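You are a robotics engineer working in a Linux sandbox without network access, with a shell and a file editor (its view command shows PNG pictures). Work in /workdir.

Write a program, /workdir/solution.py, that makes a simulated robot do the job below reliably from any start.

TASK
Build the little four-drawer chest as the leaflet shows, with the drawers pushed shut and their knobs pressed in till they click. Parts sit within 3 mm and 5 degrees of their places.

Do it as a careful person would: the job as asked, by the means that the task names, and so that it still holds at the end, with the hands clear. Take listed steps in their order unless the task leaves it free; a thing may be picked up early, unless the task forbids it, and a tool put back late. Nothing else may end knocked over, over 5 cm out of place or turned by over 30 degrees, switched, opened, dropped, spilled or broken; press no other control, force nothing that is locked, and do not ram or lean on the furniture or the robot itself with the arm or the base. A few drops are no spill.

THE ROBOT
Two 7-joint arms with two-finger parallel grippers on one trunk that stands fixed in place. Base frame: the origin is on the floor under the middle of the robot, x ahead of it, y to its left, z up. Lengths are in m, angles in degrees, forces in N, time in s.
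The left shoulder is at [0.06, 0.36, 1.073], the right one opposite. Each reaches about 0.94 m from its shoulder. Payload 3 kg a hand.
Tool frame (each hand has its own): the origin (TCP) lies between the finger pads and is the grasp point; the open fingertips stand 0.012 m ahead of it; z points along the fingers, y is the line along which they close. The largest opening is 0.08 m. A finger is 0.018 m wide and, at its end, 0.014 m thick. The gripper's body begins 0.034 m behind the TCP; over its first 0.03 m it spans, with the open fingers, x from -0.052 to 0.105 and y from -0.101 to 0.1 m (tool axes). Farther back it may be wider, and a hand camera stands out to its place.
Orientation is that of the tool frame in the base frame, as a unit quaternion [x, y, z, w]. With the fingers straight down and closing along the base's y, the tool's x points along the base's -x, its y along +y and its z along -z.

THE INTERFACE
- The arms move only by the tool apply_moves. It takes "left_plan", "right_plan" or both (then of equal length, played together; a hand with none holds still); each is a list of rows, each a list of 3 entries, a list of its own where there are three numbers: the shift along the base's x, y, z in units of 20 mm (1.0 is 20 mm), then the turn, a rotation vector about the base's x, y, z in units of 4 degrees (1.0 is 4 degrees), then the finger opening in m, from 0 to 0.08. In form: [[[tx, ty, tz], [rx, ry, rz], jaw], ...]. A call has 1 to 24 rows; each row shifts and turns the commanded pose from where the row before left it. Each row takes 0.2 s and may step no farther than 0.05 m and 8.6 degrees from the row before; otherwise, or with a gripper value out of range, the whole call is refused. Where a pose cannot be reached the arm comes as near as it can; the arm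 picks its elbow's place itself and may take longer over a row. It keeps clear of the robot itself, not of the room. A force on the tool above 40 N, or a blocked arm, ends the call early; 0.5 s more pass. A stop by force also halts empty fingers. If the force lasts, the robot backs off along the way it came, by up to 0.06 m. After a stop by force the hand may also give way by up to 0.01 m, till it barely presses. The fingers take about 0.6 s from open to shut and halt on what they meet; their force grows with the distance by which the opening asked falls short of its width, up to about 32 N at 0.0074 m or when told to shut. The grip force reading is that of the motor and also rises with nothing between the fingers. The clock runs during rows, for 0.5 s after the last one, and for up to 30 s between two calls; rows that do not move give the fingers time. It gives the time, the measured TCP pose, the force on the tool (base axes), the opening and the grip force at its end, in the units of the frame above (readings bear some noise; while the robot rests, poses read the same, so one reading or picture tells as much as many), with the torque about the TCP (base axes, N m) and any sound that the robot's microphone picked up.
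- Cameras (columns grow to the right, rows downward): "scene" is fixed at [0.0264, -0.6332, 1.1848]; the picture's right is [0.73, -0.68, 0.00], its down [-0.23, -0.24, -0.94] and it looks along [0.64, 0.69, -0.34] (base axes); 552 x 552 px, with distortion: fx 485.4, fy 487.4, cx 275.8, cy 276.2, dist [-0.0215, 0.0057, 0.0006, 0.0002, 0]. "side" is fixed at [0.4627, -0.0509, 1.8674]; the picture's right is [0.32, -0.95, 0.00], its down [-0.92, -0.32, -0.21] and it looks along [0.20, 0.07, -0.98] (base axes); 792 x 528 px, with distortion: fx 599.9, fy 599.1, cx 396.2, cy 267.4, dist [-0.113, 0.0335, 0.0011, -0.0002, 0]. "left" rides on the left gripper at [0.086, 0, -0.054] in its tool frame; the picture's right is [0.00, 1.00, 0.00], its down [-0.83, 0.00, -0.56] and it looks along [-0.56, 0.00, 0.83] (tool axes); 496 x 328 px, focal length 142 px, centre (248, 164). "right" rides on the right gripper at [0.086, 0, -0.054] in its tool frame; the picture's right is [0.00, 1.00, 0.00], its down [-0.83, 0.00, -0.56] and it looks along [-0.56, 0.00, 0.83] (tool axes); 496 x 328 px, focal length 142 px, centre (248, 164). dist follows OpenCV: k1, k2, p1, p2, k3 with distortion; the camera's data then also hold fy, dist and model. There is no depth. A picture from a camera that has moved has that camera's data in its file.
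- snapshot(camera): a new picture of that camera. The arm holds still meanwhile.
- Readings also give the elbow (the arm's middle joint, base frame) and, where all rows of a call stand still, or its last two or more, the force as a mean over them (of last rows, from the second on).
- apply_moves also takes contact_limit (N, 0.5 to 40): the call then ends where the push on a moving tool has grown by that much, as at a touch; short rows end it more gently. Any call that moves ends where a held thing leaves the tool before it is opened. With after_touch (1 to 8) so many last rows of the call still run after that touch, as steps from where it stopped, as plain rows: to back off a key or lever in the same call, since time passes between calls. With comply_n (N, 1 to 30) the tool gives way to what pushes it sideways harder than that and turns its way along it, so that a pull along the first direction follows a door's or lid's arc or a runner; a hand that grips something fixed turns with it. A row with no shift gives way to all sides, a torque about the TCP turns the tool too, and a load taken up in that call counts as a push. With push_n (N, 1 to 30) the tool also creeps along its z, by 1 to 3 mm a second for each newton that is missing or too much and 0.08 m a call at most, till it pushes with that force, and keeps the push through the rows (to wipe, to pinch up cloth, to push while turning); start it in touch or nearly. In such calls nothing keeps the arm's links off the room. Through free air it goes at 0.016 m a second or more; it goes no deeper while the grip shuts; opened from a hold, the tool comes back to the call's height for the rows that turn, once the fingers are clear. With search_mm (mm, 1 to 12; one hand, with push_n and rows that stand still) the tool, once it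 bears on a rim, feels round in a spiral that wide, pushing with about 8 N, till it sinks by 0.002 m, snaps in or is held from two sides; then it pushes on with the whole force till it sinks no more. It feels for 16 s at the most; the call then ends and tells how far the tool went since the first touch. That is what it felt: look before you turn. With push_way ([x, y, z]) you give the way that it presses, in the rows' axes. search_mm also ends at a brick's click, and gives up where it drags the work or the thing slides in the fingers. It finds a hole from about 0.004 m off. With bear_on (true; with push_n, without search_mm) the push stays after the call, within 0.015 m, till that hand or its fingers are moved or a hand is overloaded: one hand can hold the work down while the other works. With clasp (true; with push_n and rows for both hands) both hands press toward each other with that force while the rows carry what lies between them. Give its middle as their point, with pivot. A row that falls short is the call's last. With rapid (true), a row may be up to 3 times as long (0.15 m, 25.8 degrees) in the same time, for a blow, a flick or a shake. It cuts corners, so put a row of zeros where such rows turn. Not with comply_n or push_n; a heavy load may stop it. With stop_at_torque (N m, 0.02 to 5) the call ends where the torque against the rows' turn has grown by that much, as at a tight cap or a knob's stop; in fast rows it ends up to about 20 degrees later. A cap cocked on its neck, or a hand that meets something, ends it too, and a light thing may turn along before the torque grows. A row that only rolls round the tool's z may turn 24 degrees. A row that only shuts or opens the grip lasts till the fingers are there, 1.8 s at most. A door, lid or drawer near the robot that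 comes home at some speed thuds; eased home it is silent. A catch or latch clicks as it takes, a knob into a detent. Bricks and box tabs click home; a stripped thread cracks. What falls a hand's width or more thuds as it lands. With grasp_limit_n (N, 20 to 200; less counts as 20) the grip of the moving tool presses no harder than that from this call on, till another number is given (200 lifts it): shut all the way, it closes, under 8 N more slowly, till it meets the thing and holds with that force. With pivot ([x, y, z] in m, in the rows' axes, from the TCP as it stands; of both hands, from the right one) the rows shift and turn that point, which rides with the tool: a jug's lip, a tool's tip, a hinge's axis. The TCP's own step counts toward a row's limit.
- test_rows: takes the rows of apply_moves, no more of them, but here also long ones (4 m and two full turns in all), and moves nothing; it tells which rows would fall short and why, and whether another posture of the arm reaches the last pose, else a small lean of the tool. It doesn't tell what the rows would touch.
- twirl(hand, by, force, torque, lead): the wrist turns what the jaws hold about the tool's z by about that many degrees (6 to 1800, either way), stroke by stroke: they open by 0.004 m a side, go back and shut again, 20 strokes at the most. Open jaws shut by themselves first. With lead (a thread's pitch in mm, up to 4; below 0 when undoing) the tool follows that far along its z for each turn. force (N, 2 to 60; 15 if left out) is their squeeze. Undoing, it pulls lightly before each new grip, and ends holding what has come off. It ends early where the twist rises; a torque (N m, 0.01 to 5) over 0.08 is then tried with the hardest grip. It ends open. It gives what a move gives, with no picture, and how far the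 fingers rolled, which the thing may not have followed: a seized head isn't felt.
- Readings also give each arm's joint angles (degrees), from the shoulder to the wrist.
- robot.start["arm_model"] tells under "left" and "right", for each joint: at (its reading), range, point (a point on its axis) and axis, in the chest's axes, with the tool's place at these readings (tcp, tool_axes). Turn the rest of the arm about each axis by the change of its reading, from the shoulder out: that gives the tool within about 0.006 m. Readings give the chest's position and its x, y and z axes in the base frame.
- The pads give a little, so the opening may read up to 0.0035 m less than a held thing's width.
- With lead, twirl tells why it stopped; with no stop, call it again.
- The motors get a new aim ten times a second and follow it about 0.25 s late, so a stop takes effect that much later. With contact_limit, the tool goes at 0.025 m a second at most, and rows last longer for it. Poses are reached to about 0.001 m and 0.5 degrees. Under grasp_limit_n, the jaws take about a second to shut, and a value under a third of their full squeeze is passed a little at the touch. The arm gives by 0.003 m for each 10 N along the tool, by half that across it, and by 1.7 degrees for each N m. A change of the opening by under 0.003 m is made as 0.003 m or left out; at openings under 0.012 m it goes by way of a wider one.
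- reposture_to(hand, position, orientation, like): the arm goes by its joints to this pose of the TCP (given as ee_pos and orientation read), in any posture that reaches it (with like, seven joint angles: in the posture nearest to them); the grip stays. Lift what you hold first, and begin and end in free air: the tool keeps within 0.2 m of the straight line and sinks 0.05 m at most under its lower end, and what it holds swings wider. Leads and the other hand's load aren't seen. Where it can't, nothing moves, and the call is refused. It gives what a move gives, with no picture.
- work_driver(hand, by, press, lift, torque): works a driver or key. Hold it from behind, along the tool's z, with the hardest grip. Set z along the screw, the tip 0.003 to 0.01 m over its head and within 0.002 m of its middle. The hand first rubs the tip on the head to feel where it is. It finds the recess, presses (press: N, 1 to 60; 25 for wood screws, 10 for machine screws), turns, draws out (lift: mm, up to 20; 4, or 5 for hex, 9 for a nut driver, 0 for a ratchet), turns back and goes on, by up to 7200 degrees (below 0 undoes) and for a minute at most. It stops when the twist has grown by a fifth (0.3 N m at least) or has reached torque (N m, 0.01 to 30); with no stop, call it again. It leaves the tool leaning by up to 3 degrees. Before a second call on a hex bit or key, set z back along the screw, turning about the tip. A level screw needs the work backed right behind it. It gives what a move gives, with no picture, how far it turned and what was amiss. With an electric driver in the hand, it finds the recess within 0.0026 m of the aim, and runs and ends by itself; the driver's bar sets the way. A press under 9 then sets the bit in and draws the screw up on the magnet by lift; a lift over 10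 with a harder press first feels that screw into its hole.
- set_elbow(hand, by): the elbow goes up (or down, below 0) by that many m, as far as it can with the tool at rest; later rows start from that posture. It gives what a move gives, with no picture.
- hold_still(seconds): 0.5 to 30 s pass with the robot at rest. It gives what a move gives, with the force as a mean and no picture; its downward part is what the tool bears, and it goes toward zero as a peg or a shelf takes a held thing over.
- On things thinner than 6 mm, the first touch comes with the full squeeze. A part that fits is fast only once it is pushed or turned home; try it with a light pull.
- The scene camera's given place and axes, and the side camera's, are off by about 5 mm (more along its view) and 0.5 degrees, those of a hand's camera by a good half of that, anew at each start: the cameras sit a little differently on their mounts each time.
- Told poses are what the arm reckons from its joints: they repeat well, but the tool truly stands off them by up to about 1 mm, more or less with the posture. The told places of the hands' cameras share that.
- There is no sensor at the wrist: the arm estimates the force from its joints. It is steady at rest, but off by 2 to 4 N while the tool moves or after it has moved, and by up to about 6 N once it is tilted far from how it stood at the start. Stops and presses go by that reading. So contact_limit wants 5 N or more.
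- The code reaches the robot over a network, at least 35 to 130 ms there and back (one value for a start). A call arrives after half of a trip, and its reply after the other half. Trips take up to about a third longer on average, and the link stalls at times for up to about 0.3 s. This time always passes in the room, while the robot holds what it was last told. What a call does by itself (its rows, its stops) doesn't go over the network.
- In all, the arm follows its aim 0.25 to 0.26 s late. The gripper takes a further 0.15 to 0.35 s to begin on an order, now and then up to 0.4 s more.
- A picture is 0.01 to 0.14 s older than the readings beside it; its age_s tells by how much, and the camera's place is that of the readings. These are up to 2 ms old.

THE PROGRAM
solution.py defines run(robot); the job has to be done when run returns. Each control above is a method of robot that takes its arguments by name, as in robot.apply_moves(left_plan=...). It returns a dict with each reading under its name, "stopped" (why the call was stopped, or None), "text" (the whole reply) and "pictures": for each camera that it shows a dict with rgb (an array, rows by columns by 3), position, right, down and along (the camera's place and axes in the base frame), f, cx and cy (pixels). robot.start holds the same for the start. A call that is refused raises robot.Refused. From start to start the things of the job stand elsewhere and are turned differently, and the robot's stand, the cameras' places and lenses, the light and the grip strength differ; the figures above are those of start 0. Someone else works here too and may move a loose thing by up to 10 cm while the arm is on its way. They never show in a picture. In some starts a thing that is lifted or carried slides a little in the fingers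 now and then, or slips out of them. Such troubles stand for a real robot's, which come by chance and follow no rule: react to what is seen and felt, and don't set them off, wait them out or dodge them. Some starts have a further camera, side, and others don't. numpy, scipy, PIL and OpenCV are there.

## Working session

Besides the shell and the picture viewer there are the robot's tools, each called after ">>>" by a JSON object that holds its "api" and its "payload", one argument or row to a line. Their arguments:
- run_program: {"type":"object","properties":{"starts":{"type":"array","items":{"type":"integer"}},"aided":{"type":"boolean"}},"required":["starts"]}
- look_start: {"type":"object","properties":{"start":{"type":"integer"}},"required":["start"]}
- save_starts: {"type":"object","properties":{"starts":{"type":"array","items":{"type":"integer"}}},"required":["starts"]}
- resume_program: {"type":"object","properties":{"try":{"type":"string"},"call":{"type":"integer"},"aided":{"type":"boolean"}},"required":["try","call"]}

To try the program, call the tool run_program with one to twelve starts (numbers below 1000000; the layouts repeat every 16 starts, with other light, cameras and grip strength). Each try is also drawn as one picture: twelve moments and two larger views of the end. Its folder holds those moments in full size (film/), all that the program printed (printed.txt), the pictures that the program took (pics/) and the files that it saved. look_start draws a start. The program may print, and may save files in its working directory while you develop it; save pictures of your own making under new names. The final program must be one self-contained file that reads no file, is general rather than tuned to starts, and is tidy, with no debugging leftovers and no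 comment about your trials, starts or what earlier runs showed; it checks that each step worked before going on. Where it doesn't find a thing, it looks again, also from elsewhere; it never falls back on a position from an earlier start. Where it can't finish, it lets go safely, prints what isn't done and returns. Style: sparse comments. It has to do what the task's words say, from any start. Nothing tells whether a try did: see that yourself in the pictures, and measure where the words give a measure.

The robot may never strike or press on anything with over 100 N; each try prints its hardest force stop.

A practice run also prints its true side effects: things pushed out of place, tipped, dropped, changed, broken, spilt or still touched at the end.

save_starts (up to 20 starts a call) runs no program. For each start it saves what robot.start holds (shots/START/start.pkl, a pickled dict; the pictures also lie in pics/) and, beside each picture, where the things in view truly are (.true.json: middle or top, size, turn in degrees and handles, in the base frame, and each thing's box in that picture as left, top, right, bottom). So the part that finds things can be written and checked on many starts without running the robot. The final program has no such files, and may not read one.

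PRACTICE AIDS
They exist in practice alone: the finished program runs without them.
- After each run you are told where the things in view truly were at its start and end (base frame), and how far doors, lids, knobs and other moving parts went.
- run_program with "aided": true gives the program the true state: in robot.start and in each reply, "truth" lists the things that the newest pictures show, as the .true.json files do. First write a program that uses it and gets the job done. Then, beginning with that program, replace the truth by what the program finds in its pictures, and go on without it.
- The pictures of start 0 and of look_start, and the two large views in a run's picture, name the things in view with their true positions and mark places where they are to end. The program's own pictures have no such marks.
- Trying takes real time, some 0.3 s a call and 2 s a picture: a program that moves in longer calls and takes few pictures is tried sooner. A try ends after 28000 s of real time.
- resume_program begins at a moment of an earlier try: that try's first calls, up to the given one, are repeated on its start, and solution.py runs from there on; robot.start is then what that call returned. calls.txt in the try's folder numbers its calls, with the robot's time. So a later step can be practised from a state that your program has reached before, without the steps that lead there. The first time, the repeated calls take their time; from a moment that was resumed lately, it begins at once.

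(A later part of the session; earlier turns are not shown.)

```bash
cd /workdir; ls; wc -l src/*
```

```text
build.py
collect1.py
devlib.py
dv.py
e1.py
e2.py
e3.py
e4.py
e5.py
e6.py
e7.py
e8.py
ed.py
lib.py
m1.py
mall.sh
mock.py
mont.py
mv.py
pics
q1.py
q10.py
q2.py
q3.py
q4.py
q5.py
q6.py
q7.py
q8.py
q9.py
runs
shots
solution.py
src
src_030
src_040
start0
t1.py
t10.py
t11.py
t12.py
t13.py
t2.py
t3.py
t4.py
t5.py
t6.py
t7.py
t8.py
t9.py
tab.py
tab2.py
tv.py
u1.py
u10.py
u11.py
u2.py
u3.py
u4.py
u5.py
u6.py
u7.py
u8.py
u9.py
v
w1.py
w10.py
w2.py
w3.py
w4.py
w5.py
w6.py
w7.py
w8.py
w9.py
way.pkl
x0.py
x1.py
    77 src/a_base.py
   120 src/b_shapes.py
    26 src/c_parts.py
   263 src/d_vision.py
   129 src/d_visionb.py
    52 src/e_kin.py
   195 src/f_arm.py
   221 src/g_world.py
   201 src/h_mover.py
   104 src/i_seer.py
   268 src/j_handler.py
   374 src/k_job.py
  2030 total
```

```bash
cd /workdir; cat src/k_job.py
```

```text
# ---------------------------------------------------------------- the job

DRAWER_WAY = [mm(0, -128, 6), mm(0, -106, 0.75), mm(0, -40, 0.75)]
KNOB_WAY = [KNOB_SEAT @ mm(0, -45, 0), KNOB_SEAT]
HOLD_SPOTS = [(x, 42, 132) for x in (0, -30, 30)] + [(x, y, 132) for y in (42, 28, 14) for x in (-71, 71)]
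DRAWER_PUSH = tool_at((0, -0.0615, 0.026), 90, FRONT_TILT, True)


def either_way(seat):
    return [seat, seat @ turn("z", 180)]


def on_tips(T, flip):
    """The tool pose that has the lowest edge of its leaning fingertips where T has its origin."""
    return T @ mm(9 if flip else -9, 0, -12)


# Leaning fingertips set into a slot of the plinth, by which it can be slid and turned.
WEDGES = [Grip(mm(x, y, 22) @ turn("z", heading) @ on_tips(tool_at((-0.0045, 0, -0.004), 0, 22, flip), flip), jaw, 0)
          for x, y, jaw in [(0, -3.5, 0.055)] + [(x, y, jaw) for y, jaw in ((3, 0.06), (-18, 0.03), (24, 0.03))
                                                 for x in (-PITCH, PITCH)]
          for flip in (False, True) for heading in (0, 180)]
# Fingertips pressed on its rim, which only draw it along.
DRAGS = [Grip(mm(x, y, 22) @ on_tips(tool_at((0, 0, 0), heading, 30), False), 0.04, 0)
         for x, y, heading in ((0, -60, 90), (0, 63, -90), (-82, 0, 0), (82, 0, 180))]


class Job(Handler):
    def __init__(self, robot):
        super().__init__(robot)
        self.station = None

    # ---- where the chest is built

    def gap_middle(self, x):
        """The bench's y halfway between rack and board at its x."""
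        back, sides = inv(self.world.bench.pose), []
        for plate in (self.world.rack, self.world.board):
            points = move(back @ plate.pose, plate.shape.points)
            points = points[np.abs(points[:, 0] - x) < 0.08]
            sides.append(points[np.abs(points[:, 1]).argmin(), 1])
        return np.mean(sides), np.sign(sides[0] - sides[1])

    def front_poses(self, chest):
        """Where the tool has to be for the drawers and knobs of a chest with this pose."""
        return [chest @ seat @ X @ grip.pose for seat in DRAWER_SEATS
                for way, grip in ((DRAWER_WAY, DRAWER_GRIPS[0]), (KNOB_WAY, KNOB_GRIPS[0])) for X in way]

    def holds(self, arm, chest):
        """Options for bearing on the top with shut fingers, out of the way of the hand that works at the front."""
        things = [hand_at(T, 0.06) for T in self.front_poses(chest)[8:]]
        carcass = Thing("chest", self.world.carcass, chest)
        for tilt, spot, heading, roll in itertools.product(range(0, 76, 15), HOLD_SPOTS, range(0, 360, 30), (0, 180, 90, 270)):
            T = chest @ mm(*spot) @ tool_at((0, 0, 0), heading, tilt) @ turn("z", roll)
            T = shifted(T, T[:3, 3] - fingertip(T))
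            poses = [raised(T, 0.05), T]
            if in_range(arm, poses) and clear(poses[::-1], 0, things, 0.012) and clear([raised(T, 0.004)], 0, [carcass]):
                yield arm, poses, None

    def worth(self, chest):
        """In how many ways, up to five, the chest could be held there; 0 if it could not be built there."""
        world, back = self.world, self.world.panels[3]
        arm, front = self.nearest_arms(world.board.pose)[0], self.front_poses(chest)
        fixed = [world.bench, world.rack, world.board]
        if any(touch(PLINTH, raised(chest, 0.008), t.shape, t.pose, 0.006) for t in fixed):
            return 0
        if not (clear(front, 0.06, fixed + world.knobs + world.drawers, 0.002) and self.postures(arm, front)):
            return 0
        backs = ([back.pose @ grip.pose, raised(chest @ S @ grip.pose, 0.12), chest @ S @ grip.pose]
                 for grip in BACK_GRIPS for S in either_way(back.seat))
        if not any(self.postures(hand, poses) for poses in backs for hand in self.arms):
            return 0
        holds = (1 for _, poses, _ in self.holds(arm.other, chest) if self.postures(arm.other, poses))
        return sum(itertools.islice(holds, 5))

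    def choose_station(self):
        best = 0
        for yaw, x, aside in itertools.product((0, 20, -20, 50, -50), (0.135, 0.115, 0.1, 0.085), (0.025, 0.012, 0)):
            y, to_rack = self.gap_middle(x)
            station = self.world.bench.pose @ flat(x, y + to_rack * aside, 0, yaw) @ FACING
            if best < 5 and (worth := self.worth(station)) > best:
                best, self.station = worth, station
        if not best:
            raise Trouble("no place to build the chest at")

    # ---- step 1: the plinth

    def plinth_path(self):
        world, start = self.world, self.world.chest.pose
        things = world.obstacles(world.chest, world.bench, world.leaflet, *world.dowels)
        spots = [move(world.bench.pose, (x, self.gap_middle(x)[0] + dy, 0))
                 for x in (0.16, 0.135, 0.19, 0.11, 0.22) for dy in (0, 0.008, -0.008)]
        ways = [[]] + [[frame(p, start[:3, :3]), frame(p, self.station[:3, :3])] for p in spots]
        for margin, way in itertools.product((0.012, 0.005, 0.001), ways):
            path = sampled([start, *way, self.station], 0.01, 5)
            free = [T for T in path if min(apart(T, end)[0] + apart(T, end)[1] * 0.002 for end in (start, self.station)) > 2 * margin]
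            if not any(touch(PLINTH, T, t.shape, t.pose, margin) for T in free for t in things):
                return path
        raise Trouble("no room to slide the plinth")

    def clear_dowels(self, path):
        """Stands the dowels aside that are in the plinth's way or would be shut in by the chest."""
        world = self.world
        for dowel in world.dowels:
            others, walls = world.obstacles(world.chest, *world.panels), Thing("chest", world.walls, self.station)
            takes = ([backed(T, 0.06), T, raised(T, 0.11)] for T in (dowel.pose @ grip.pose for grip in DOWEL_GRIPS))
            in_way = any(touch(PLINTH, T, DOWEL, dowel.pose, 0.01) for T in path)
            if in_way or not any(clear(poses, 0.024, others) and clear(sampled(poses, 0.02, 9), 0.024, [walls], 0.005)
                                 and any(self.postures(arm, poses) for arm in self.arms) for poses in takes):
                if not self.relocate(dowel, DOWEL_GRIPS, self.free_places(dowel, path[::2])) and in_way:
                    raise Trouble("a dowel is in the plinth's way")

    def free_places(self, part, plinths):
        """Places on level ground where the part stands well apart from everything, the nearest first."""
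        world = self.world
        points = np.vstack([move(t.pose, t.shape.points) for t in world.obstacles(part, world.bench, world.leaflet)])
        points = points[points[:, 2] > world.level + 0.012]
        tree = cKDTree(np.vstack([points] + [move(T, PLINTH.points) for T in plinths])[:, :2])
        spots = np.mgrid[0.035:0.2:0.012, -0.4:0.4:0.012, 0:1].reshape(3, -1).T
        spots = move(world.bench.pose, spots[np.abs(spots[:, 1] - self.gap_middle(0.14)[0]) > 0.145])
        spots = spots[tree.query(spots[:, :2])[0] > 0.034]
        places = []
        for p in spots[np.argsort(np.linalg.norm(spots - part.pose[:3, 3], axis=1))]:
            T = world.stood(frame(p, part.pose[:3, :3]), part.shape)
            even = len({world.ground(p + 0.012 * np.array([a, b, 0])) for a in (-1, 1) for b in (-1, 1)}) == 1
            if (even and all(apart(T, other)[0] > 0.025 for other in places) and world.vacant(part, raised(T, 0.002), 0)
                    and not any(touch(PLINTH, P, part.shape, T) for P in plinths)):
                places.append(T)
                if len(places) == 8:
                    break
        return places

    def strokes(self, path):
        for wedges, share in itertools.product((WEDGES, DRAGS), (1, 0.7, 0.45, 0.25)):
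            leg = path[:max(2, int(share * len(path)))]
            for wedge in wedges if wedges is WEDGES or apart(path[0], leg[-1])[1] < 8 else []:
                poses = [T @ wedge.pose for T in leg]
                checked = [raised(poses[0], 0.06), raised(poses[0], 0.03)] + poses[::2] + [poses[-1], raised(poses[-1], 0.04)]
                for arm in self.nearest_arms(poses[0], poses[-1]):
                    if in_range(arm, poses) and clear(checked, wedge.jaw, self.obstacles(arm, self.world.chest), 0.004):
                        yield arm, checked[1:2] + poses[:-1:max(4, len(poses) // 10)] + checked[-2:], (wedge, leg)

    def bring_plinth(self):
        chest = self.world.chest
        for _ in range(10):
            off, angle = apart(chest.pose, self.station)
            if off < 0.006 and angle < 3:
                self.station = chest.pose
                return self.clear_dowels([chest.pose])
            path = self.plinth_path()
            self.clear_dowels(path)
            option = self.choose(self.strokes(path))
            if not option:
                raise Trouble("no way to slide the plinth")
            arm, _, (wedge, leg) = option
            arm.jaw = wedge.jaw
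            self.travel(arm, raised(chest.pose @ wedge.pose, 0.06))
            for height in (0.02, 0.008):
                view = arm.look()
                self.sight(view, chest)
                if self.world.slot_contrast([view]) < -0.05:
                    chest.pose = chest.pose @ turn("z", 180)
                if np.any(np.greater(apart(chest.pose, path[0]), (0.008, 6))):
                    raise Trouble("the plinth is not as it was")
                arm.go(raised(chest.pose @ wedge.pose, height), pace=0.02)
            arm.feel(-UP * 0.012)
            if arm.pose[2, 3] > (chest.pose @ wedge.pose)[2, 3] + 0.006:
                raise Trouble("the fingertips missed the plinth's slot", chest)
            arm.press(-UP, 8, 3)
            poses = [T @ wedge.pose for T in sampled([chest.pose] + leg[1:], 0.005, 3)]
            arm.play([between(A, B) * [1, 1, 0, 0, 0, 1] for A, B in zip(poses, poses[1:])], push_n=8, push_way=[0, 0, -1])
            chest.pose = flat(*(arm.pose @ inv(wedge.pose))[:2, 3], self.world.level, yaw_of(arm.pose @ inv(wedge.pose)))
            arm.shift(UP * 0.05)
            self.sight(arm.look(), chest)
        raise Trouble("the plinth does not get to its place")

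    # ---- steps 2 to 6: the carcass

    def fit_from_above(self, parts, choices, depth, corner=None):
        """Fits one of the parts by the first of the choices (grip, seat) that the arms can manage."""
        loose, lean = [part for part in parts if not part.fitted], np.eye(4) if corner is None else leaning(corner, 5, 1.5)
        ways = ((grip, [raised(S, depth + 0.018), raised(S @ lean, 0.004), S]) for grip, S in choices)
        taken = self.fetch(option for grip, way in ways for option in self.carries(loose, [grip], self.world.chest, way))
        if not taken:
            raise Trouble(f"no way to fit the {parts[0].name}", min(loose, key=lambda part: part.match))
        arm, way = taken
        self.lower(arm, way[-1], depth, corner)

    def fit_panel(self, panel):
        if panel.shape is BACK:
            self.fit_from_above([panel], itertools.product(BACK_GRIPS, either_way(panel.seat)), 0.096)
        else:
            seat = self.world.chest.pose @ panel.seat
            side = np.sign(move(inv(seat), self.nearest_arms(panel.pose, seat)[0].chain.shoulder)[0])
            corner = np.array([side * 6 * MM, panel.shape.low[1], 0])
            self.fit_from_above([panel], itertools.product(PANEL_GRIPS, [panel.seat]), 0.008, corner)

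    def fit_dowel(self, seat):
        """The camera had best look along the panel: then a dowel that misses its hole cannot pass beside it."""
        choices = [(grip, S) for heading in (90, 60, 120, 30, 150, 0) for grip in DOWEL_GRIPS
                   for S in either_way(seat @ turn("z", heading - yaw_of(grip.pose)))]
        self.fit_from_above(self.world.dowels, choices, 0.014)

    def fit_top(self):
        top = self.world.top
        self.fit_from_above([top], itertools.product(TOP_GRIPS, either_way(top.seat)), 0.016)

    # ---- steps 7 and 8: drawers and knobs

    def steady_chest(self):
        if self.steadying:
            return self.renew_hold()
        chest = self.world.chest
        option = self.choose(self.holds(self.nearest_arms(self.world.board.pose)[1], chest.pose))
        if not option:
            raise Trouble("no way to hold the chest")
        arm, (above, T), _ = option
        arm.jaw = 0
        self.travel(arm, above)
        if self.sight(arm.look(), chest, enough=0.35) > 0.008:
            raise Trouble("the chest has been moved")
        arm.go(raised(T, 0.008), pace=0.02)
        arm.feel(-UP * 0.014)
        arm.press(-UP, 26, bear_on=True)
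        self.steadying = arm

    def renew_hold(self):
        """An overload of either arm ends the push."""
        if self.steadying.force[2] < 12:
            self.steadying.press(-UP, 26, bear_on=True)

    def leave_chest(self):
        if self.steadying:
            arm, self.steadying = self.steadying, None
            arm.shift(UP * 0.04, 0.008)

    def fetch_from_board(self, parts, grips, ref, way):
        """Picks up a drawer or knob for the front. One that is out of the wrist's reach is first set down nearer."""
        loose, homes = [part for part in parts if not part.fitted], [part.holder.pose @ part.home for part in parts]

        def handy(part, place):
            here, part.pose = part.pose, place
            good = (apart(here, place)[0] > 0.005 and self.world.vacant(part, raised(place, 2 * MM), 0)
                    and any(self.postures(arm, poses) for arm, poses, _ in self.carries([part], grips, ref, way)))
            part.pose = here
            return good

        for _ in range(3):
            self.steady_chest()
            taken = self.fetch(self.carries(loose, grips, ref, way))
            if taken:
                return taken[0]
            self.leave_chest()
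            if not any(self.relocate(part, SHIFTING_GRIPS[part.shape], (T for T in homes if handy(part, T)))
                       for part in loose):
                break
        raise Trouble(f"no way to take a {parts[0].name}", min(loose, key=lambda part: part.match))

    def fit_drawer(self, seat):
        world, chest = self.world, self.world.chest
        arm = self.fetch_from_board(world.drawers, DRAWER_GRIPS, chest, [seat @ X for X in DRAWER_WAY])
        drawer = arm.held
        self.travel(arm, self.tool_for(arm, chest.pose @ seat @ DRAWER_WAY[0]))
        for _ in range(4):
            self.renew_hold()
            self.align(arm, chest, seat @ DRAWER_WAY[1], seat @ DRAWER_WAY[0])
            inward, goal = chest.pose[:3, 1], chest.pose @ seat @ mm(0, 0, 0.75)
            if self.enter(arm, goal, inward, 0.093):
                arm.feel(inward * (self.short(arm, goal, inward) - 0.04), 10)
            if self.short(arm, goal, inward) < 0.046:
                self.release(arm, -inward * 0.035)
                return world.attach(drawer, seat)
            arm.shift(inward * (self.short(arm, goal, inward) - 0.112), 0.006)
        raise Trouble("the drawer does not go into its opening")

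    def shut(self, seat):
        """Pushes a drawer home with the shut fingertips."""
        self.steady_chest()
        arm, chest = self.steadying.other, self.world.chest
        inward, home = chest.pose[:3, 1], chest.pose @ seat @ DRAWER_PUSH
        arm.grip(0)
        if not self.choose([(arm, [shifted(home, -inward * 0.055), shifted(home, -inward * 0.003)], None)]):
            raise Trouble("no way to shut the drawer")
        self.travel(arm, shifted(home, -inward * 0.055))
        for limit in (7, 14, 22):
            arm.feel(inward * (between(arm.pose, home)[:3] @ inward + 0.004), limit)
            stop = arm.pose
            if between(stop, home)[:3] @ inward < 1.5 * MM:
                break
        arm.shift(-inward * 0.05)
        self.sight(arm.look(), chest, 0.4)
        if between(stop, chest.pose @ seat @ DRAWER_PUSH)[:3] @ inward > 5 * MM:
            raise Trouble("the drawer is not shut")

    def fit_knob(self, drawer):
        chest = self.world.chest
        arm = self.fetch_from_board(self.world.knobs, KNOB_GRIPS, drawer, KNOB_WAY)
        knob, clicks = arm.held, arm.clicks
        self.travel(arm, self.tool_for(arm, drawer.pose @ KNOB_WAY[0]))
        for _ in range(3):
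            self.renew_hold()
            self.align(arm, drawer, KNOB_SEAT @ mm(0, -38, 0))
            inward, goal = chest.pose[:3, 1], drawer.pose @ KNOB_SEAT
            for force in (12, 17, 23) if self.enter(arm, goal, inward, 0.0072) else ():
                if arm.clicks == clicks:
                    arm.press(inward, force, 6)
            if arm.clicks > clicks:
                self.release(arm, -inward * 0.045)
                return self.world.attach(knob, drawer.seat @ KNOB_SEAT)
            arm.shift(inward * (self.short(arm, goal, inward) - 0.05), 0.008)
        raise Trouble("the knob does not click in")

    # ---- the whole

    def attempt(self, step, *arguments):
        """Does a step, and again after a trouble, unless its part has been fitted by then."""
        lost, troubles, fitted = [], [], self.world.fitted
        while True:
            try:
                self.recover(lost)
                if fitted == self.world.fitted:
                    step(*arguments)
                return
            except Trouble as trouble:
                print("trouble:", trouble)
                troubles.append(str(trouble))
                if len(troubles) > 9 or troubles.count(troubles[-1]) > 3:
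                    raise
                if trouble.missing and trouble.missing not in lost:
                    lost.append(trouble.missing)

    def recover(self, lost):
        for arm in self.arms:
            self.put_back(arm)
        while lost:
            self.leave_chest()
            self.search(lost[-1])
            lost.pop()

    def build(self):
        world = self.world
        self.attempt(self.find_bench)
        self.attempt(self.survey)
        self.choose_station()
        self.attempt(self.bring_plinth)
        for panel in world.panels:
            self.attempt(self.fit_panel, panel)
        for seat in DOWEL_SEATS:
            self.attempt(self.fit_dowel, seat)
        self.attempt(self.fit_top)
        for seat in DRAWER_SEATS:
            self.attempt(self.fit_drawer, seat)
            self.attempt(self.shut, seat)
        for drawer in sorted(world.drawers, key=lambda drawer: drawer.seat[2, 3]):
            self.attempt(self.fit_knob, drawer)

    def withdraw(self):
        """Lets go of everything and takes the hands clear."""
        for step, *arguments in [(self.put_back, arm) for arm in self.arms] + [(self.leave_chest,)] + [(self.retire, arm) for arm in self.arms]:
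            try:
                step(*arguments)
            except Trouble as trouble:
                print("trouble:", trouble)


def run(robot):
    job = Job(robot)
    try:
        job.build()
    except Trouble as trouble:
        print("Not finished:", trouble, "- not fitted:", ", ".join(p.name for p in job.world.parts[1:] if not p.fitted))
    job.withdraw()
```

```bash
cd /workdir; cat src/j_handler.py src/i_seer.py
```

```text
# ---------------------------------------------------------------- picking up and putting down

# The tool's pose in the part's frame, the opening to come with, and the width read when it is held.
Grip = namedtuple("Grip", "pose jaw width")
FRONT_TILT = 47


def grips(point, headings, tilts, jaw, width, flip=False):
    return [Grip(tool_at(np.array(point) * MM, heading, tilt, flip), jaw * MM, width * MM)
            for tilt in tilts for heading in headings]


PANEL_GRIPS = grips((0, 0, 90), (90, -90), (0, 15, 28), 32, 12)
BACK_GRIPS = [grip for x in (-34, 34) for grip in grips((x, 0, 87.5), (0, 180), (0, 12), 22, 6)]
DOWEL_GRIPS = grips((0, 0, 31), range(0, 360, 30), (0, 20, 36), 24, 7)
TOP_GRIPS = grips((0, 0, 33), (0, 180), (0, 20, 35), 40, 14)
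DRAWER_GRIPS = grips((0, -43.5, 41), (90,), (FRONT_TILT,), 59, 54, True)
KNOB_GRIPS = grips((0, -11, 11), (90,), (FRONT_TILT,), 30, 16.5, True)
SHIFTING_GRIPS = {DRAWER: grips((0, -42, 44), (0, 180), (0, 15), 26, 9),
                  KNOB: grips((0, -6.7, 7), (90, -90), (0, 20), 30, 16.5)
                  + grips((0, 0, 8), (0, 180), (0, 15), 38, 25.4)}
# Offsets in mm at which a held part feels for its opening: along the finger pads, and across them.
PECKS = [(0, 0), (1.6, 0), (-1.6, 0), (0, 1.3), (0, -1.3), (3.2, 0), (-3.2, 0), (4.8, 0), (-4.8, 0)]


def backed(T, height):
    """The tool drawn back along its fingers till it is so much higher."""
    return shifted(T, T[:3, 2] * height / T[2, 2])


def lifted(take):
    """Where the tool takes a thing first: up, and a hand that leans far also back, from under what overhangs it."""
    return backed(raised(take, 0.012), 0.03 * (take[2, 2] > -0.72))


def fingertip(T):
    """The lowest point of the shut fingers."""
    x, y = -np.sign(T[2, :2]) * (np.abs(T[2, :2]) > 0.1)
    return move(T, (0.009 * x, 0.0145 * y, 0.0124))


def leaning(corner, roll, pitch):
    """A panel's lean that makes one corner of its foot the lowest point."""
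    return frame(corner) @ turn("y", np.sign(corner[0]) * roll) @ turn("x", -np.sign(corner[1]) * pitch) @ frame(-corner)


def misfit(shape, T, seat):
    """How far the lower part of a shape is from its seat, as a share of what is allowed."""
    points = shape.points[shape.points[:, 2] < 0.02]
    return np.abs((move(T, points) - move(seat, points)) / (0.003, 0.003, 0.0025)).max()


class Handler(Seer):
    def carries(self, parts, grips, ref, way):
        """Options for taking one of the parts along the way, a list of its poses in the frame of ref."""
        for part, grip in itertools.product(parts, grips):
            take, put = part.pose @ grip.pose, [ref.pose @ X @ grip.pose for X in way]
            top = max(take[2, 3] + part.shape.high[2] + 0.03, put[0][2, 3])
            poses = [backed(take, 0.045), take, lifted(take), at_height(lifted(take), top), at_height(put[0], top), *put]
            for arm in self.nearest_arms(take, put[-1]):
                if arm is not self.steadying and in_range(arm, poses):
                    taking = [raised(poses[0], 0.08)] + poses[:4]
                    if (clear(sampled(taking[2::-1] + taking[1:], 0.015, 9), grip.jaw, self.obstacles(arm))
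                            and clear(sampled(poses[4:], 0.015, 9), grip.jaw, self.obstacles(arm, part))):
                        yield arm, poses, (part, grip, way)

    def fetch(self, options):
        """Picks up the part of the first option that works; returns the arm and the way for it, or None."""
        option = self.choose(options)
        if option:
            arm, _, (part, grip, way) = option
            self.grasp(arm, part, grip)
            return arm, way

    def grasp(self, arm, part, grip):
        def take():
            return part.pose @ grip.pose

        hover = move(part.pose, part.shape.points)[:, 2].max() - take()[2, 3] + 0.022
        arm.jaw, planned = grip.jaw, part.pose
        self.travel(arm, backed(take(), max(hover + 0.02, 0.045)))
        for _ in range(4):
            view = arm.look()
            moved = self.sight(view, part)
            if np.any(np.greater(apart(planned, part.pose), (0.012, 8))):
                raise Trouble(f"the {part.name} has been moved")
            if moved < 1.5 * MM and arm.pose[2, 3] < take()[2, 3] + hover + 0.01:
                break
            arm.go(backed(take(), hover), pace=0.02)
        if part.shape is DOWEL:
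            self.triangulate(arm, view, part)
            arm.go(backed(take(), hover - 0.006), pace=0.02)
        if arm.feel(between(arm.aim, take())[:3]) and arm.pose[2, 3] > take()[2, 3] + 2.5 * MM:
            raise Trouble(f"the fingers met something on their way to the {part.name}", part)
        for tries_left in (1, 0):
            arm.grip(0)
            arm.rest()
            excess = arm.width - grip.width
            if abs(excess) < 3 * MM:
                break
            arm.grip(grip.jaw)
            if excess < 0 or not tries_left:
                raise Trouble(f"the fingers missed the {part.name}", part)
            arm.shift(UP * 1.5 * MM)  # they may have shut on its holder
        arm.grip_used, arm.held, part.origin = grip, part, part.pose
        offset = (inv(arm.pose) @ take())[:3, 3] * (1, 0, 1)
        part.pose = part.gripped = shifted(inv(grip.pose), offset)
        part.hand = arm.hand
        taken = arm.aim
        arm.go(raised(taken, 0.012), lifted(taken), pace=0.008)

    def release(self, arm, away):
        part, arm.held = arm.held, None
        part.pose, part.hand = arm.pose @ part.pose, None
        arm.grip(arm.grip_used.jaw)
        arm.rest(1)
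        arm.shift(away, 0.01)

    def tool_for(self, arm, pose):
        return pose @ inv(arm.held.pose)

    def short(self, arm, pose, way):
        """How far the held part still has to go along the way to get to a pose."""
        return between(arm.pose @ arm.held.pose, pose)[:3] @ way

    def advance(self, arm, pose, limit=6):
        """Moves the held part to a pose, by the hand's true lean, unless it touches something first."""
        reached = frame(arm.aim[:3, 3], arm.pose[:3, :3]) @ arm.held.pose
        return arm.feel(between(reached, pose)[:3], limit)

    def observe(self, arm, ref):
        """Measures the held part and the chest in one picture."""
        view, chest = arm.look(), self.world.chest
        self.sight_held(view, arm.held)
        if arm.held.shape is DRAWER and (arm.grip_used.pose @ arm.held.pose)[2, 3] < -6 * MM:
            raise Trouble("the drawer has slid to the fingertips")
        if arm.held is not self.world.top and self.sight(view, chest, 0.4) > 0.012:  # the top hides it
            raise Trouble("the chest has been moved")
        if ref is not chest:
            ref.pose, play = chest.pose @ ref.seat, 1.5 if ref.shape is DOWEL_HOLE else 0.7  # a side panel may lean
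            fit([view], {ref: sigmas(play, 0.7, 0, 0, 0, 0.5, chest.pose[:3, :3])}, self.world.scene, (2, 1.2))

    def align(self, arm, ref, X, standoff=None):
        """Brings the held part to X in the frame of ref, as the hand's camera sees the two."""
        for look in range(4):
            self.observe(arm, ref)
            goal = self.tool_for(arm, ref.pose @ X)
            off, angle = apart(arm.aim, goal)
            if look and off < MM and angle < 0.4:
                break
            if standoff is not None and (off > 4 * MM or angle > 2):
                arm.go(self.tool_for(arm, ref.pose @ standoff), pace=0.008)
            arm.go(goal, pace=0.008)

    def enter(self, arm, goal, way, depth):
        """Gets the held part into an opening that begins so far before the goal; feels for it if need be."""
        aside, start = arm.pose[:3, 1], depth + 0.003
        across, inside = unit(np.cross(aside, way)), depth - np.clip(depth / 4, 0.003, 0.007)
        for a, b in PECKS:
            offset = (a * across + b * aside) * MM
            if not self.advance(arm, shifted(goal, offset - way * start)):
                self.advance(arm, shifted(goal, offset - way * max(depth - 0.022, -0.004)))
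            if self.short(arm, goal, way) > inside:
                arm.press(way, 9, 3)
            if self.short(arm, goal, way) < inside:
                arm.held.pose = arm.held.gripped = shifted(arm.held.pose, -offset @ arm.pose[:3, :3])
                return True
            start = self.short(arm, goal, way) + 0.003
            arm.shift(-way * 0.005)
        self.advance(arm, shifted(goal, -way * inside))
        arm.press(way, 9, 2, search_mm=3)
        return self.short(arm, goal, way) < inside

    def corner_first(self, arm, goal, corner):
        """Dips a corner of the leaning panel into its slot, slides it to the slot's end and side, and rights it."""
        side, end = np.sign(corner[:2])
        stages = [(-2, -2.5, 5, 1.5), (-2, 1, 5, 1.5), (-2, 2, 5, 0), (1.5, 2, 5, 0), (2.5, 2, 0, 0)]
        poses = [goal @ mm(side * x, end * y, 7) @ leaning(corner, roll, pitch) for x, y, roll, pitch in stages]
        arm.go(self.tool_for(arm, raised(poses[0], 0.008)), pace=0.008)
        self.advance(arm, raised(poses[0], -0.005), 5)
        tools = sampled([self.tool_for(arm, T) for T in poses], 0.002, 1)
        arm.play([between(A, B) for A, B in zip(tools, tools[1:])], push_n=6, push_way=[0, 0, -1])

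    def lower(self, arm, seat, depth, corner=None):
        """Lowers the held part into its seat on the chest, which it enters so far above it."""
        part, chest = arm.held, self.world.chest
        ref = Part("hole", DOWEL_HOLE, frame(seat[:3, 3])) if part.shape is DOWEL else chest
        above = raised(seat, depth + 0.018)
        self.travel(arm, self.tool_for(arm, chest.pose @ above))
        for _ in range(3):
            self.align(arm, ref, raised(inv(ref.seat) @ seat, depth + 0.01))
            goal = ref.pose @ inv(ref.seat) @ seat
            if corner is not None:
                self.corner_first(arm, goal, corner)
            elif self.enter(arm, goal, -UP, depth) and self.short(arm, goal, -UP) > 2 * MM:
                arm.feel(-UP * (self.short(arm, goal, -UP) + 0.004), 12)
            arm.press(-UP, 12, 3)
            stuck = corner is None and self.short(arm, goal, -UP) < 0.6 * depth  # lifting it would lift its seat too
            if not stuck:
                self.observe(arm, chest)
            if stuck or misfit(part.shape, arm.pose @ part.pose, chest.pose @ seat) < 1:
                high = part.shape is DOWEL or self.short(arm, goal, -UP) > 2 * MM
                self.release(arm, UP * 0.04)
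                if high:
                    self.tamp(arm, part, goal)
                self.world.attach(part, seat)
                return self.sight(arm.look(), chest, 0.35)
            arm.shift(UP * (depth + 0.012 - self.short(arm, goal, -UP)), 0.006)
        arm.go(self.tool_for(arm, chest.pose @ above), pace=0.008)
        raise Trouble(f"the {part.name} does not go into its seat", chest)

    def tamp(self, arm, part, goal):
        """Pushes a part down to the goal with the shut fingertips, which also feel whether it is there."""
        head = move(goal, (0, 0, part.shape.high[2]))

        def proud():
            return fingertip(arm.pose)[2] - head[2]

        arm.grip(0)
        self.try_travel(arm, tool_at(head + UP * 0.04, yaw_of(arm.aim) + 180))
        arm.go(shifted(arm.aim, (head - fingertip(arm.aim)) * (1, 1, 0)), pace=0.015)
        arm.feel(-UP * (proud() + 0.003))
        arm.press(-UP, 12, 5)
        if proud() > 1.2 * MM:
            arm.press(-UP, 30, 8, bear_on=True)
            for _ in range(15):
                before = proud()
                arm.call("hold_still", seconds=6)
                if before - proud() < 0.2 * MM:
                    break
        left = proud()
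        arm.shift(UP * 0.048, 0.008)
        if left < -5 * MM:
            raise Trouble(f"the {part.name} is not in its seat", part)
        if left > 3 * MM:
            print(f"The {part.name} stands {left / MM:.0f} mm proud of its place.")

    def set_down(self, arm, pose, height=0.018):
        """Sets the held part down by feel, from so high over its place."""
        part = arm.held
        self.travel(arm, self.tool_for(arm, raised(pose, height)))
        self.sight_held(arm.look(), part)
        arm.go(self.tool_for(arm, raised(pose, height)), pace=0.008)
        arm.feel(-UP * (height + 0.008), 5)
        self.release(arm, UP * 0.04)
        part.pose = pose
        self.sight(arm.look(), part)

    def put_back(self, arm):
        """Returns what the hand holds to where it was taken, else sets it down on what is below."""
        part = arm.held
        if part and self.route(arm, self.tool_for(arm, raised(part.origin, 0.06))):
            self.set_down(arm, part.origin, 0.06)
        elif part:
            arm.feel(-UP * (move(arm.pose @ part.pose, part.shape.points)[:, 2].min() - self.world.level + 0.005), 5)
            self.release(arm, UP * 0.04)
            raise Trouble(f"the {part.name} could not be put back", part)

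    def relocate(self, part, grips, places):
        """Sets the part down at the first of the places that an arm can take it to."""
        bench = self.world.bench
        for T in places:
            taken = self.fetch(self.carries([part], grips, bench, [inv(bench.pose) @ X for X in (raised(T, 0.015), T)]))
            if taken:
                self.set_down(taken[0], T)
                return True


# ---------------------------------------------------------------- looking

# Places of the hand over the bench: x, y, z, heading, tilt.
SURVEY = [(0.14, 0.27, 0.21, 0, 0), (0.17, 0.20, 0.21, -70, 0), (0.17, 0.30, 0.21, 70, 0), (0.22, 0.25, 0.21, 0, 20),
          (0.13, 0.03, 0.21, 0, 0), (0.20, 0.00, 0.19, -50, 15), (0.20, -0.02, 0.19, 50, 15),
          (0.17, -0.20, 0.17, 0, 0), (0.20, -0.19, 0.17, 70, 0), (0.23, -0.30, 0.17, 0, 15), (0.20, -0.34, 0.17, -70, 0)]
STANDING = sigmas(1.5, 1.5, 0.5, 0, 0, 1.5)


class Seer(Mover):
    def views_from(self, places):
        views = []
        for x, y, z, heading, tilt in places:
            poses = [self.world.bench.pose @ tool_at((x, y, z + dz), heading, tilt) for dz in (0, 0.05, 0.1)]
            option = self.choose((arm, [T], None) for T in poses for arm in self.nearest_arms(T)
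                                 if arm is not self.steadying and not arm.held
                                 and clear([T], OPEN, self.obstacles(arm), 0.015))
            if option:
                arm, (T,), _ = option
                self.try_travel(arm, T, OPEN)
                views.append(arm.look())
        return views

    def find_bench(self):
        views = [View(self.robot.start["pictures"][arm.hand], arm.eye, arm.width, arm.other.pose) for arm in self.arms]
        for view in views:
            calibrate_on_fingers(view)
        level = min(arm.chain.shoulder[2] for arm in self.arms) - 0.29
        for bearing in (0, -45, 45):
            mat = find_mat(views, level)
            self.world.bench.pose = turn("z", bearing) @ frame((0.5, 0, level)) if mat is None else mat
            views += self.views_from([(0, -0.1, 0.25, 0, 0), (0.13, 0.1, 0.25, 0, 0)])
            mat = find_mat(views, level)
            if mat is not None:
                self.world.bench.pose = find_mat(views, bench_height(views, mat))
                return
        raise Trouble("the work mat was not found")

    def survey(self):
        world, views = self.world, []
        for offset in ((0, 0, 0, 0, 0), (-0.04, 0.05, 0.02, 0, 0), (0, -0.06, 0, -20, 0)):
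            views += self.views_from(np.add(SURVEY, offset))
            if world.find_fixtures(views):
                break
        else:
            raise Trouble("rack and board were not found")
        for part in world.take_stock(views, [arm.eye for arm in self.arms]):
            self.search(part)

    def search(self, part):
        """Looks for a part round the place where it was last known, then all over the bench."""
        rounds, views, last = [SURVEY, np.add(SURVEY, (-0.03, 0.06, -0.04, 20, 0))], [], part.pose
        if last is not None:
            x, y, _ = move(inv(self.world.bench.pose), last[:3, 3])
            x = np.clip(x, 0.05, 0.22)
            rounds.insert(0, [(x, y, 0.16, heading, 10) for heading in (-60, 0, 60)])
        for places in rounds:
            views += self.views_from(places)
            if self.world.find(views, part):
                return self.world.follow_chest()
            part.pose = last
        raise Trouble(f"the {part.name} was not found")

    def sight(self, view, thing, enough=GOOD):
        """Refines the pose of a thing that stands on something; returns by how much it was off."""
        before, spin = thing.pose, 0 if thing.shape in (DOWEL, KNOB) else 0.03 / thing.shape.radius
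        spreads = [sigmas(size, size, 0, 0, 0, min(size * spin, 17)) for size in (7, 25)]
        if refine(view, thing, STANDING, spreads, self.world.scene) < enough:
            thing.pose = before
            raise Trouble(f"the {thing.name} is not where it was", thing)
        if thing.shape is DOWEL:
            thing.pose = frame(thing.pose[:3, 3], before[:3, :3])
        self.world.follow_chest()
        return np.linalg.norm(thing.pose[:3, 3] - before[:3, 3])

    def triangulate(self, arm, view, dowel):
        """One view hardly tells how far away a dowel stands, so the hand rolls aside for a second one."""
        here, level, things = arm.aim, dowel.pose[2, 3], self.obstacles(arm)
        for height, angle in itertools.product((0, 0.03), (80, -80, 45, -45)):
            way = [raised(here, height), raised(here, height) @ turn("z", angle)]
            camera = move(way[1], arm.eye.pose[:3, 3])
            hidden = any(t.shape.hides(move(inv(t.pose), camera), move(inv(t.pose) @ dowel.pose, [DOWEL.middle]))[0]
                         for t in things if t is not dowel)
            if not hidden and clear(sampled(way, 0.015, 9), arm.jaw, things, 0.005) and arm.can_follow(*way):
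                arm.go(*way)
                locate([view, arm.look()], dowel, sigmas(6, 6, 2, 0, 0, 0), self.world.scene)
                dowel.pose = at_height(dowel.pose, level)
                return arm.go(way[0], here)

    def sight_held(self, view, part):
        """Measures how the part lies between the fingers, where it may have slid or swung."""
        near = hinged(sigmas(1.2, 0.3, 1.2, 0.3, 0.8, 0.3), part.gripped)
        wide = [hinged(sigmas(x, 0, z, 0, swing, 0), part.gripped) for x, z, swing in ((2, 2, 7), (9, 9, 2))]
        if part.shape is DOWEL:  # dowel and knob are too small for the picture to tell how far away they are
            near, wide = sigmas(0.3, 0.7, 0.2, 0, 0, 0), []
        elif part.shape is KNOB:
            near, *wide = (sigmas(x, y, 0, 0, 0, 0, part.pose[:3, :3]) for x, y in ((0.3, 1), (0, 6)))
        part.pose = part.gripped
        if refine(view, part, near, wide, self.world.scene) < 0.4:
            part.pose = part.gripped
        elif apart(part.pose, part.gripped)[0] > 2.5 * MM:
            part.gripped = part.pose
```

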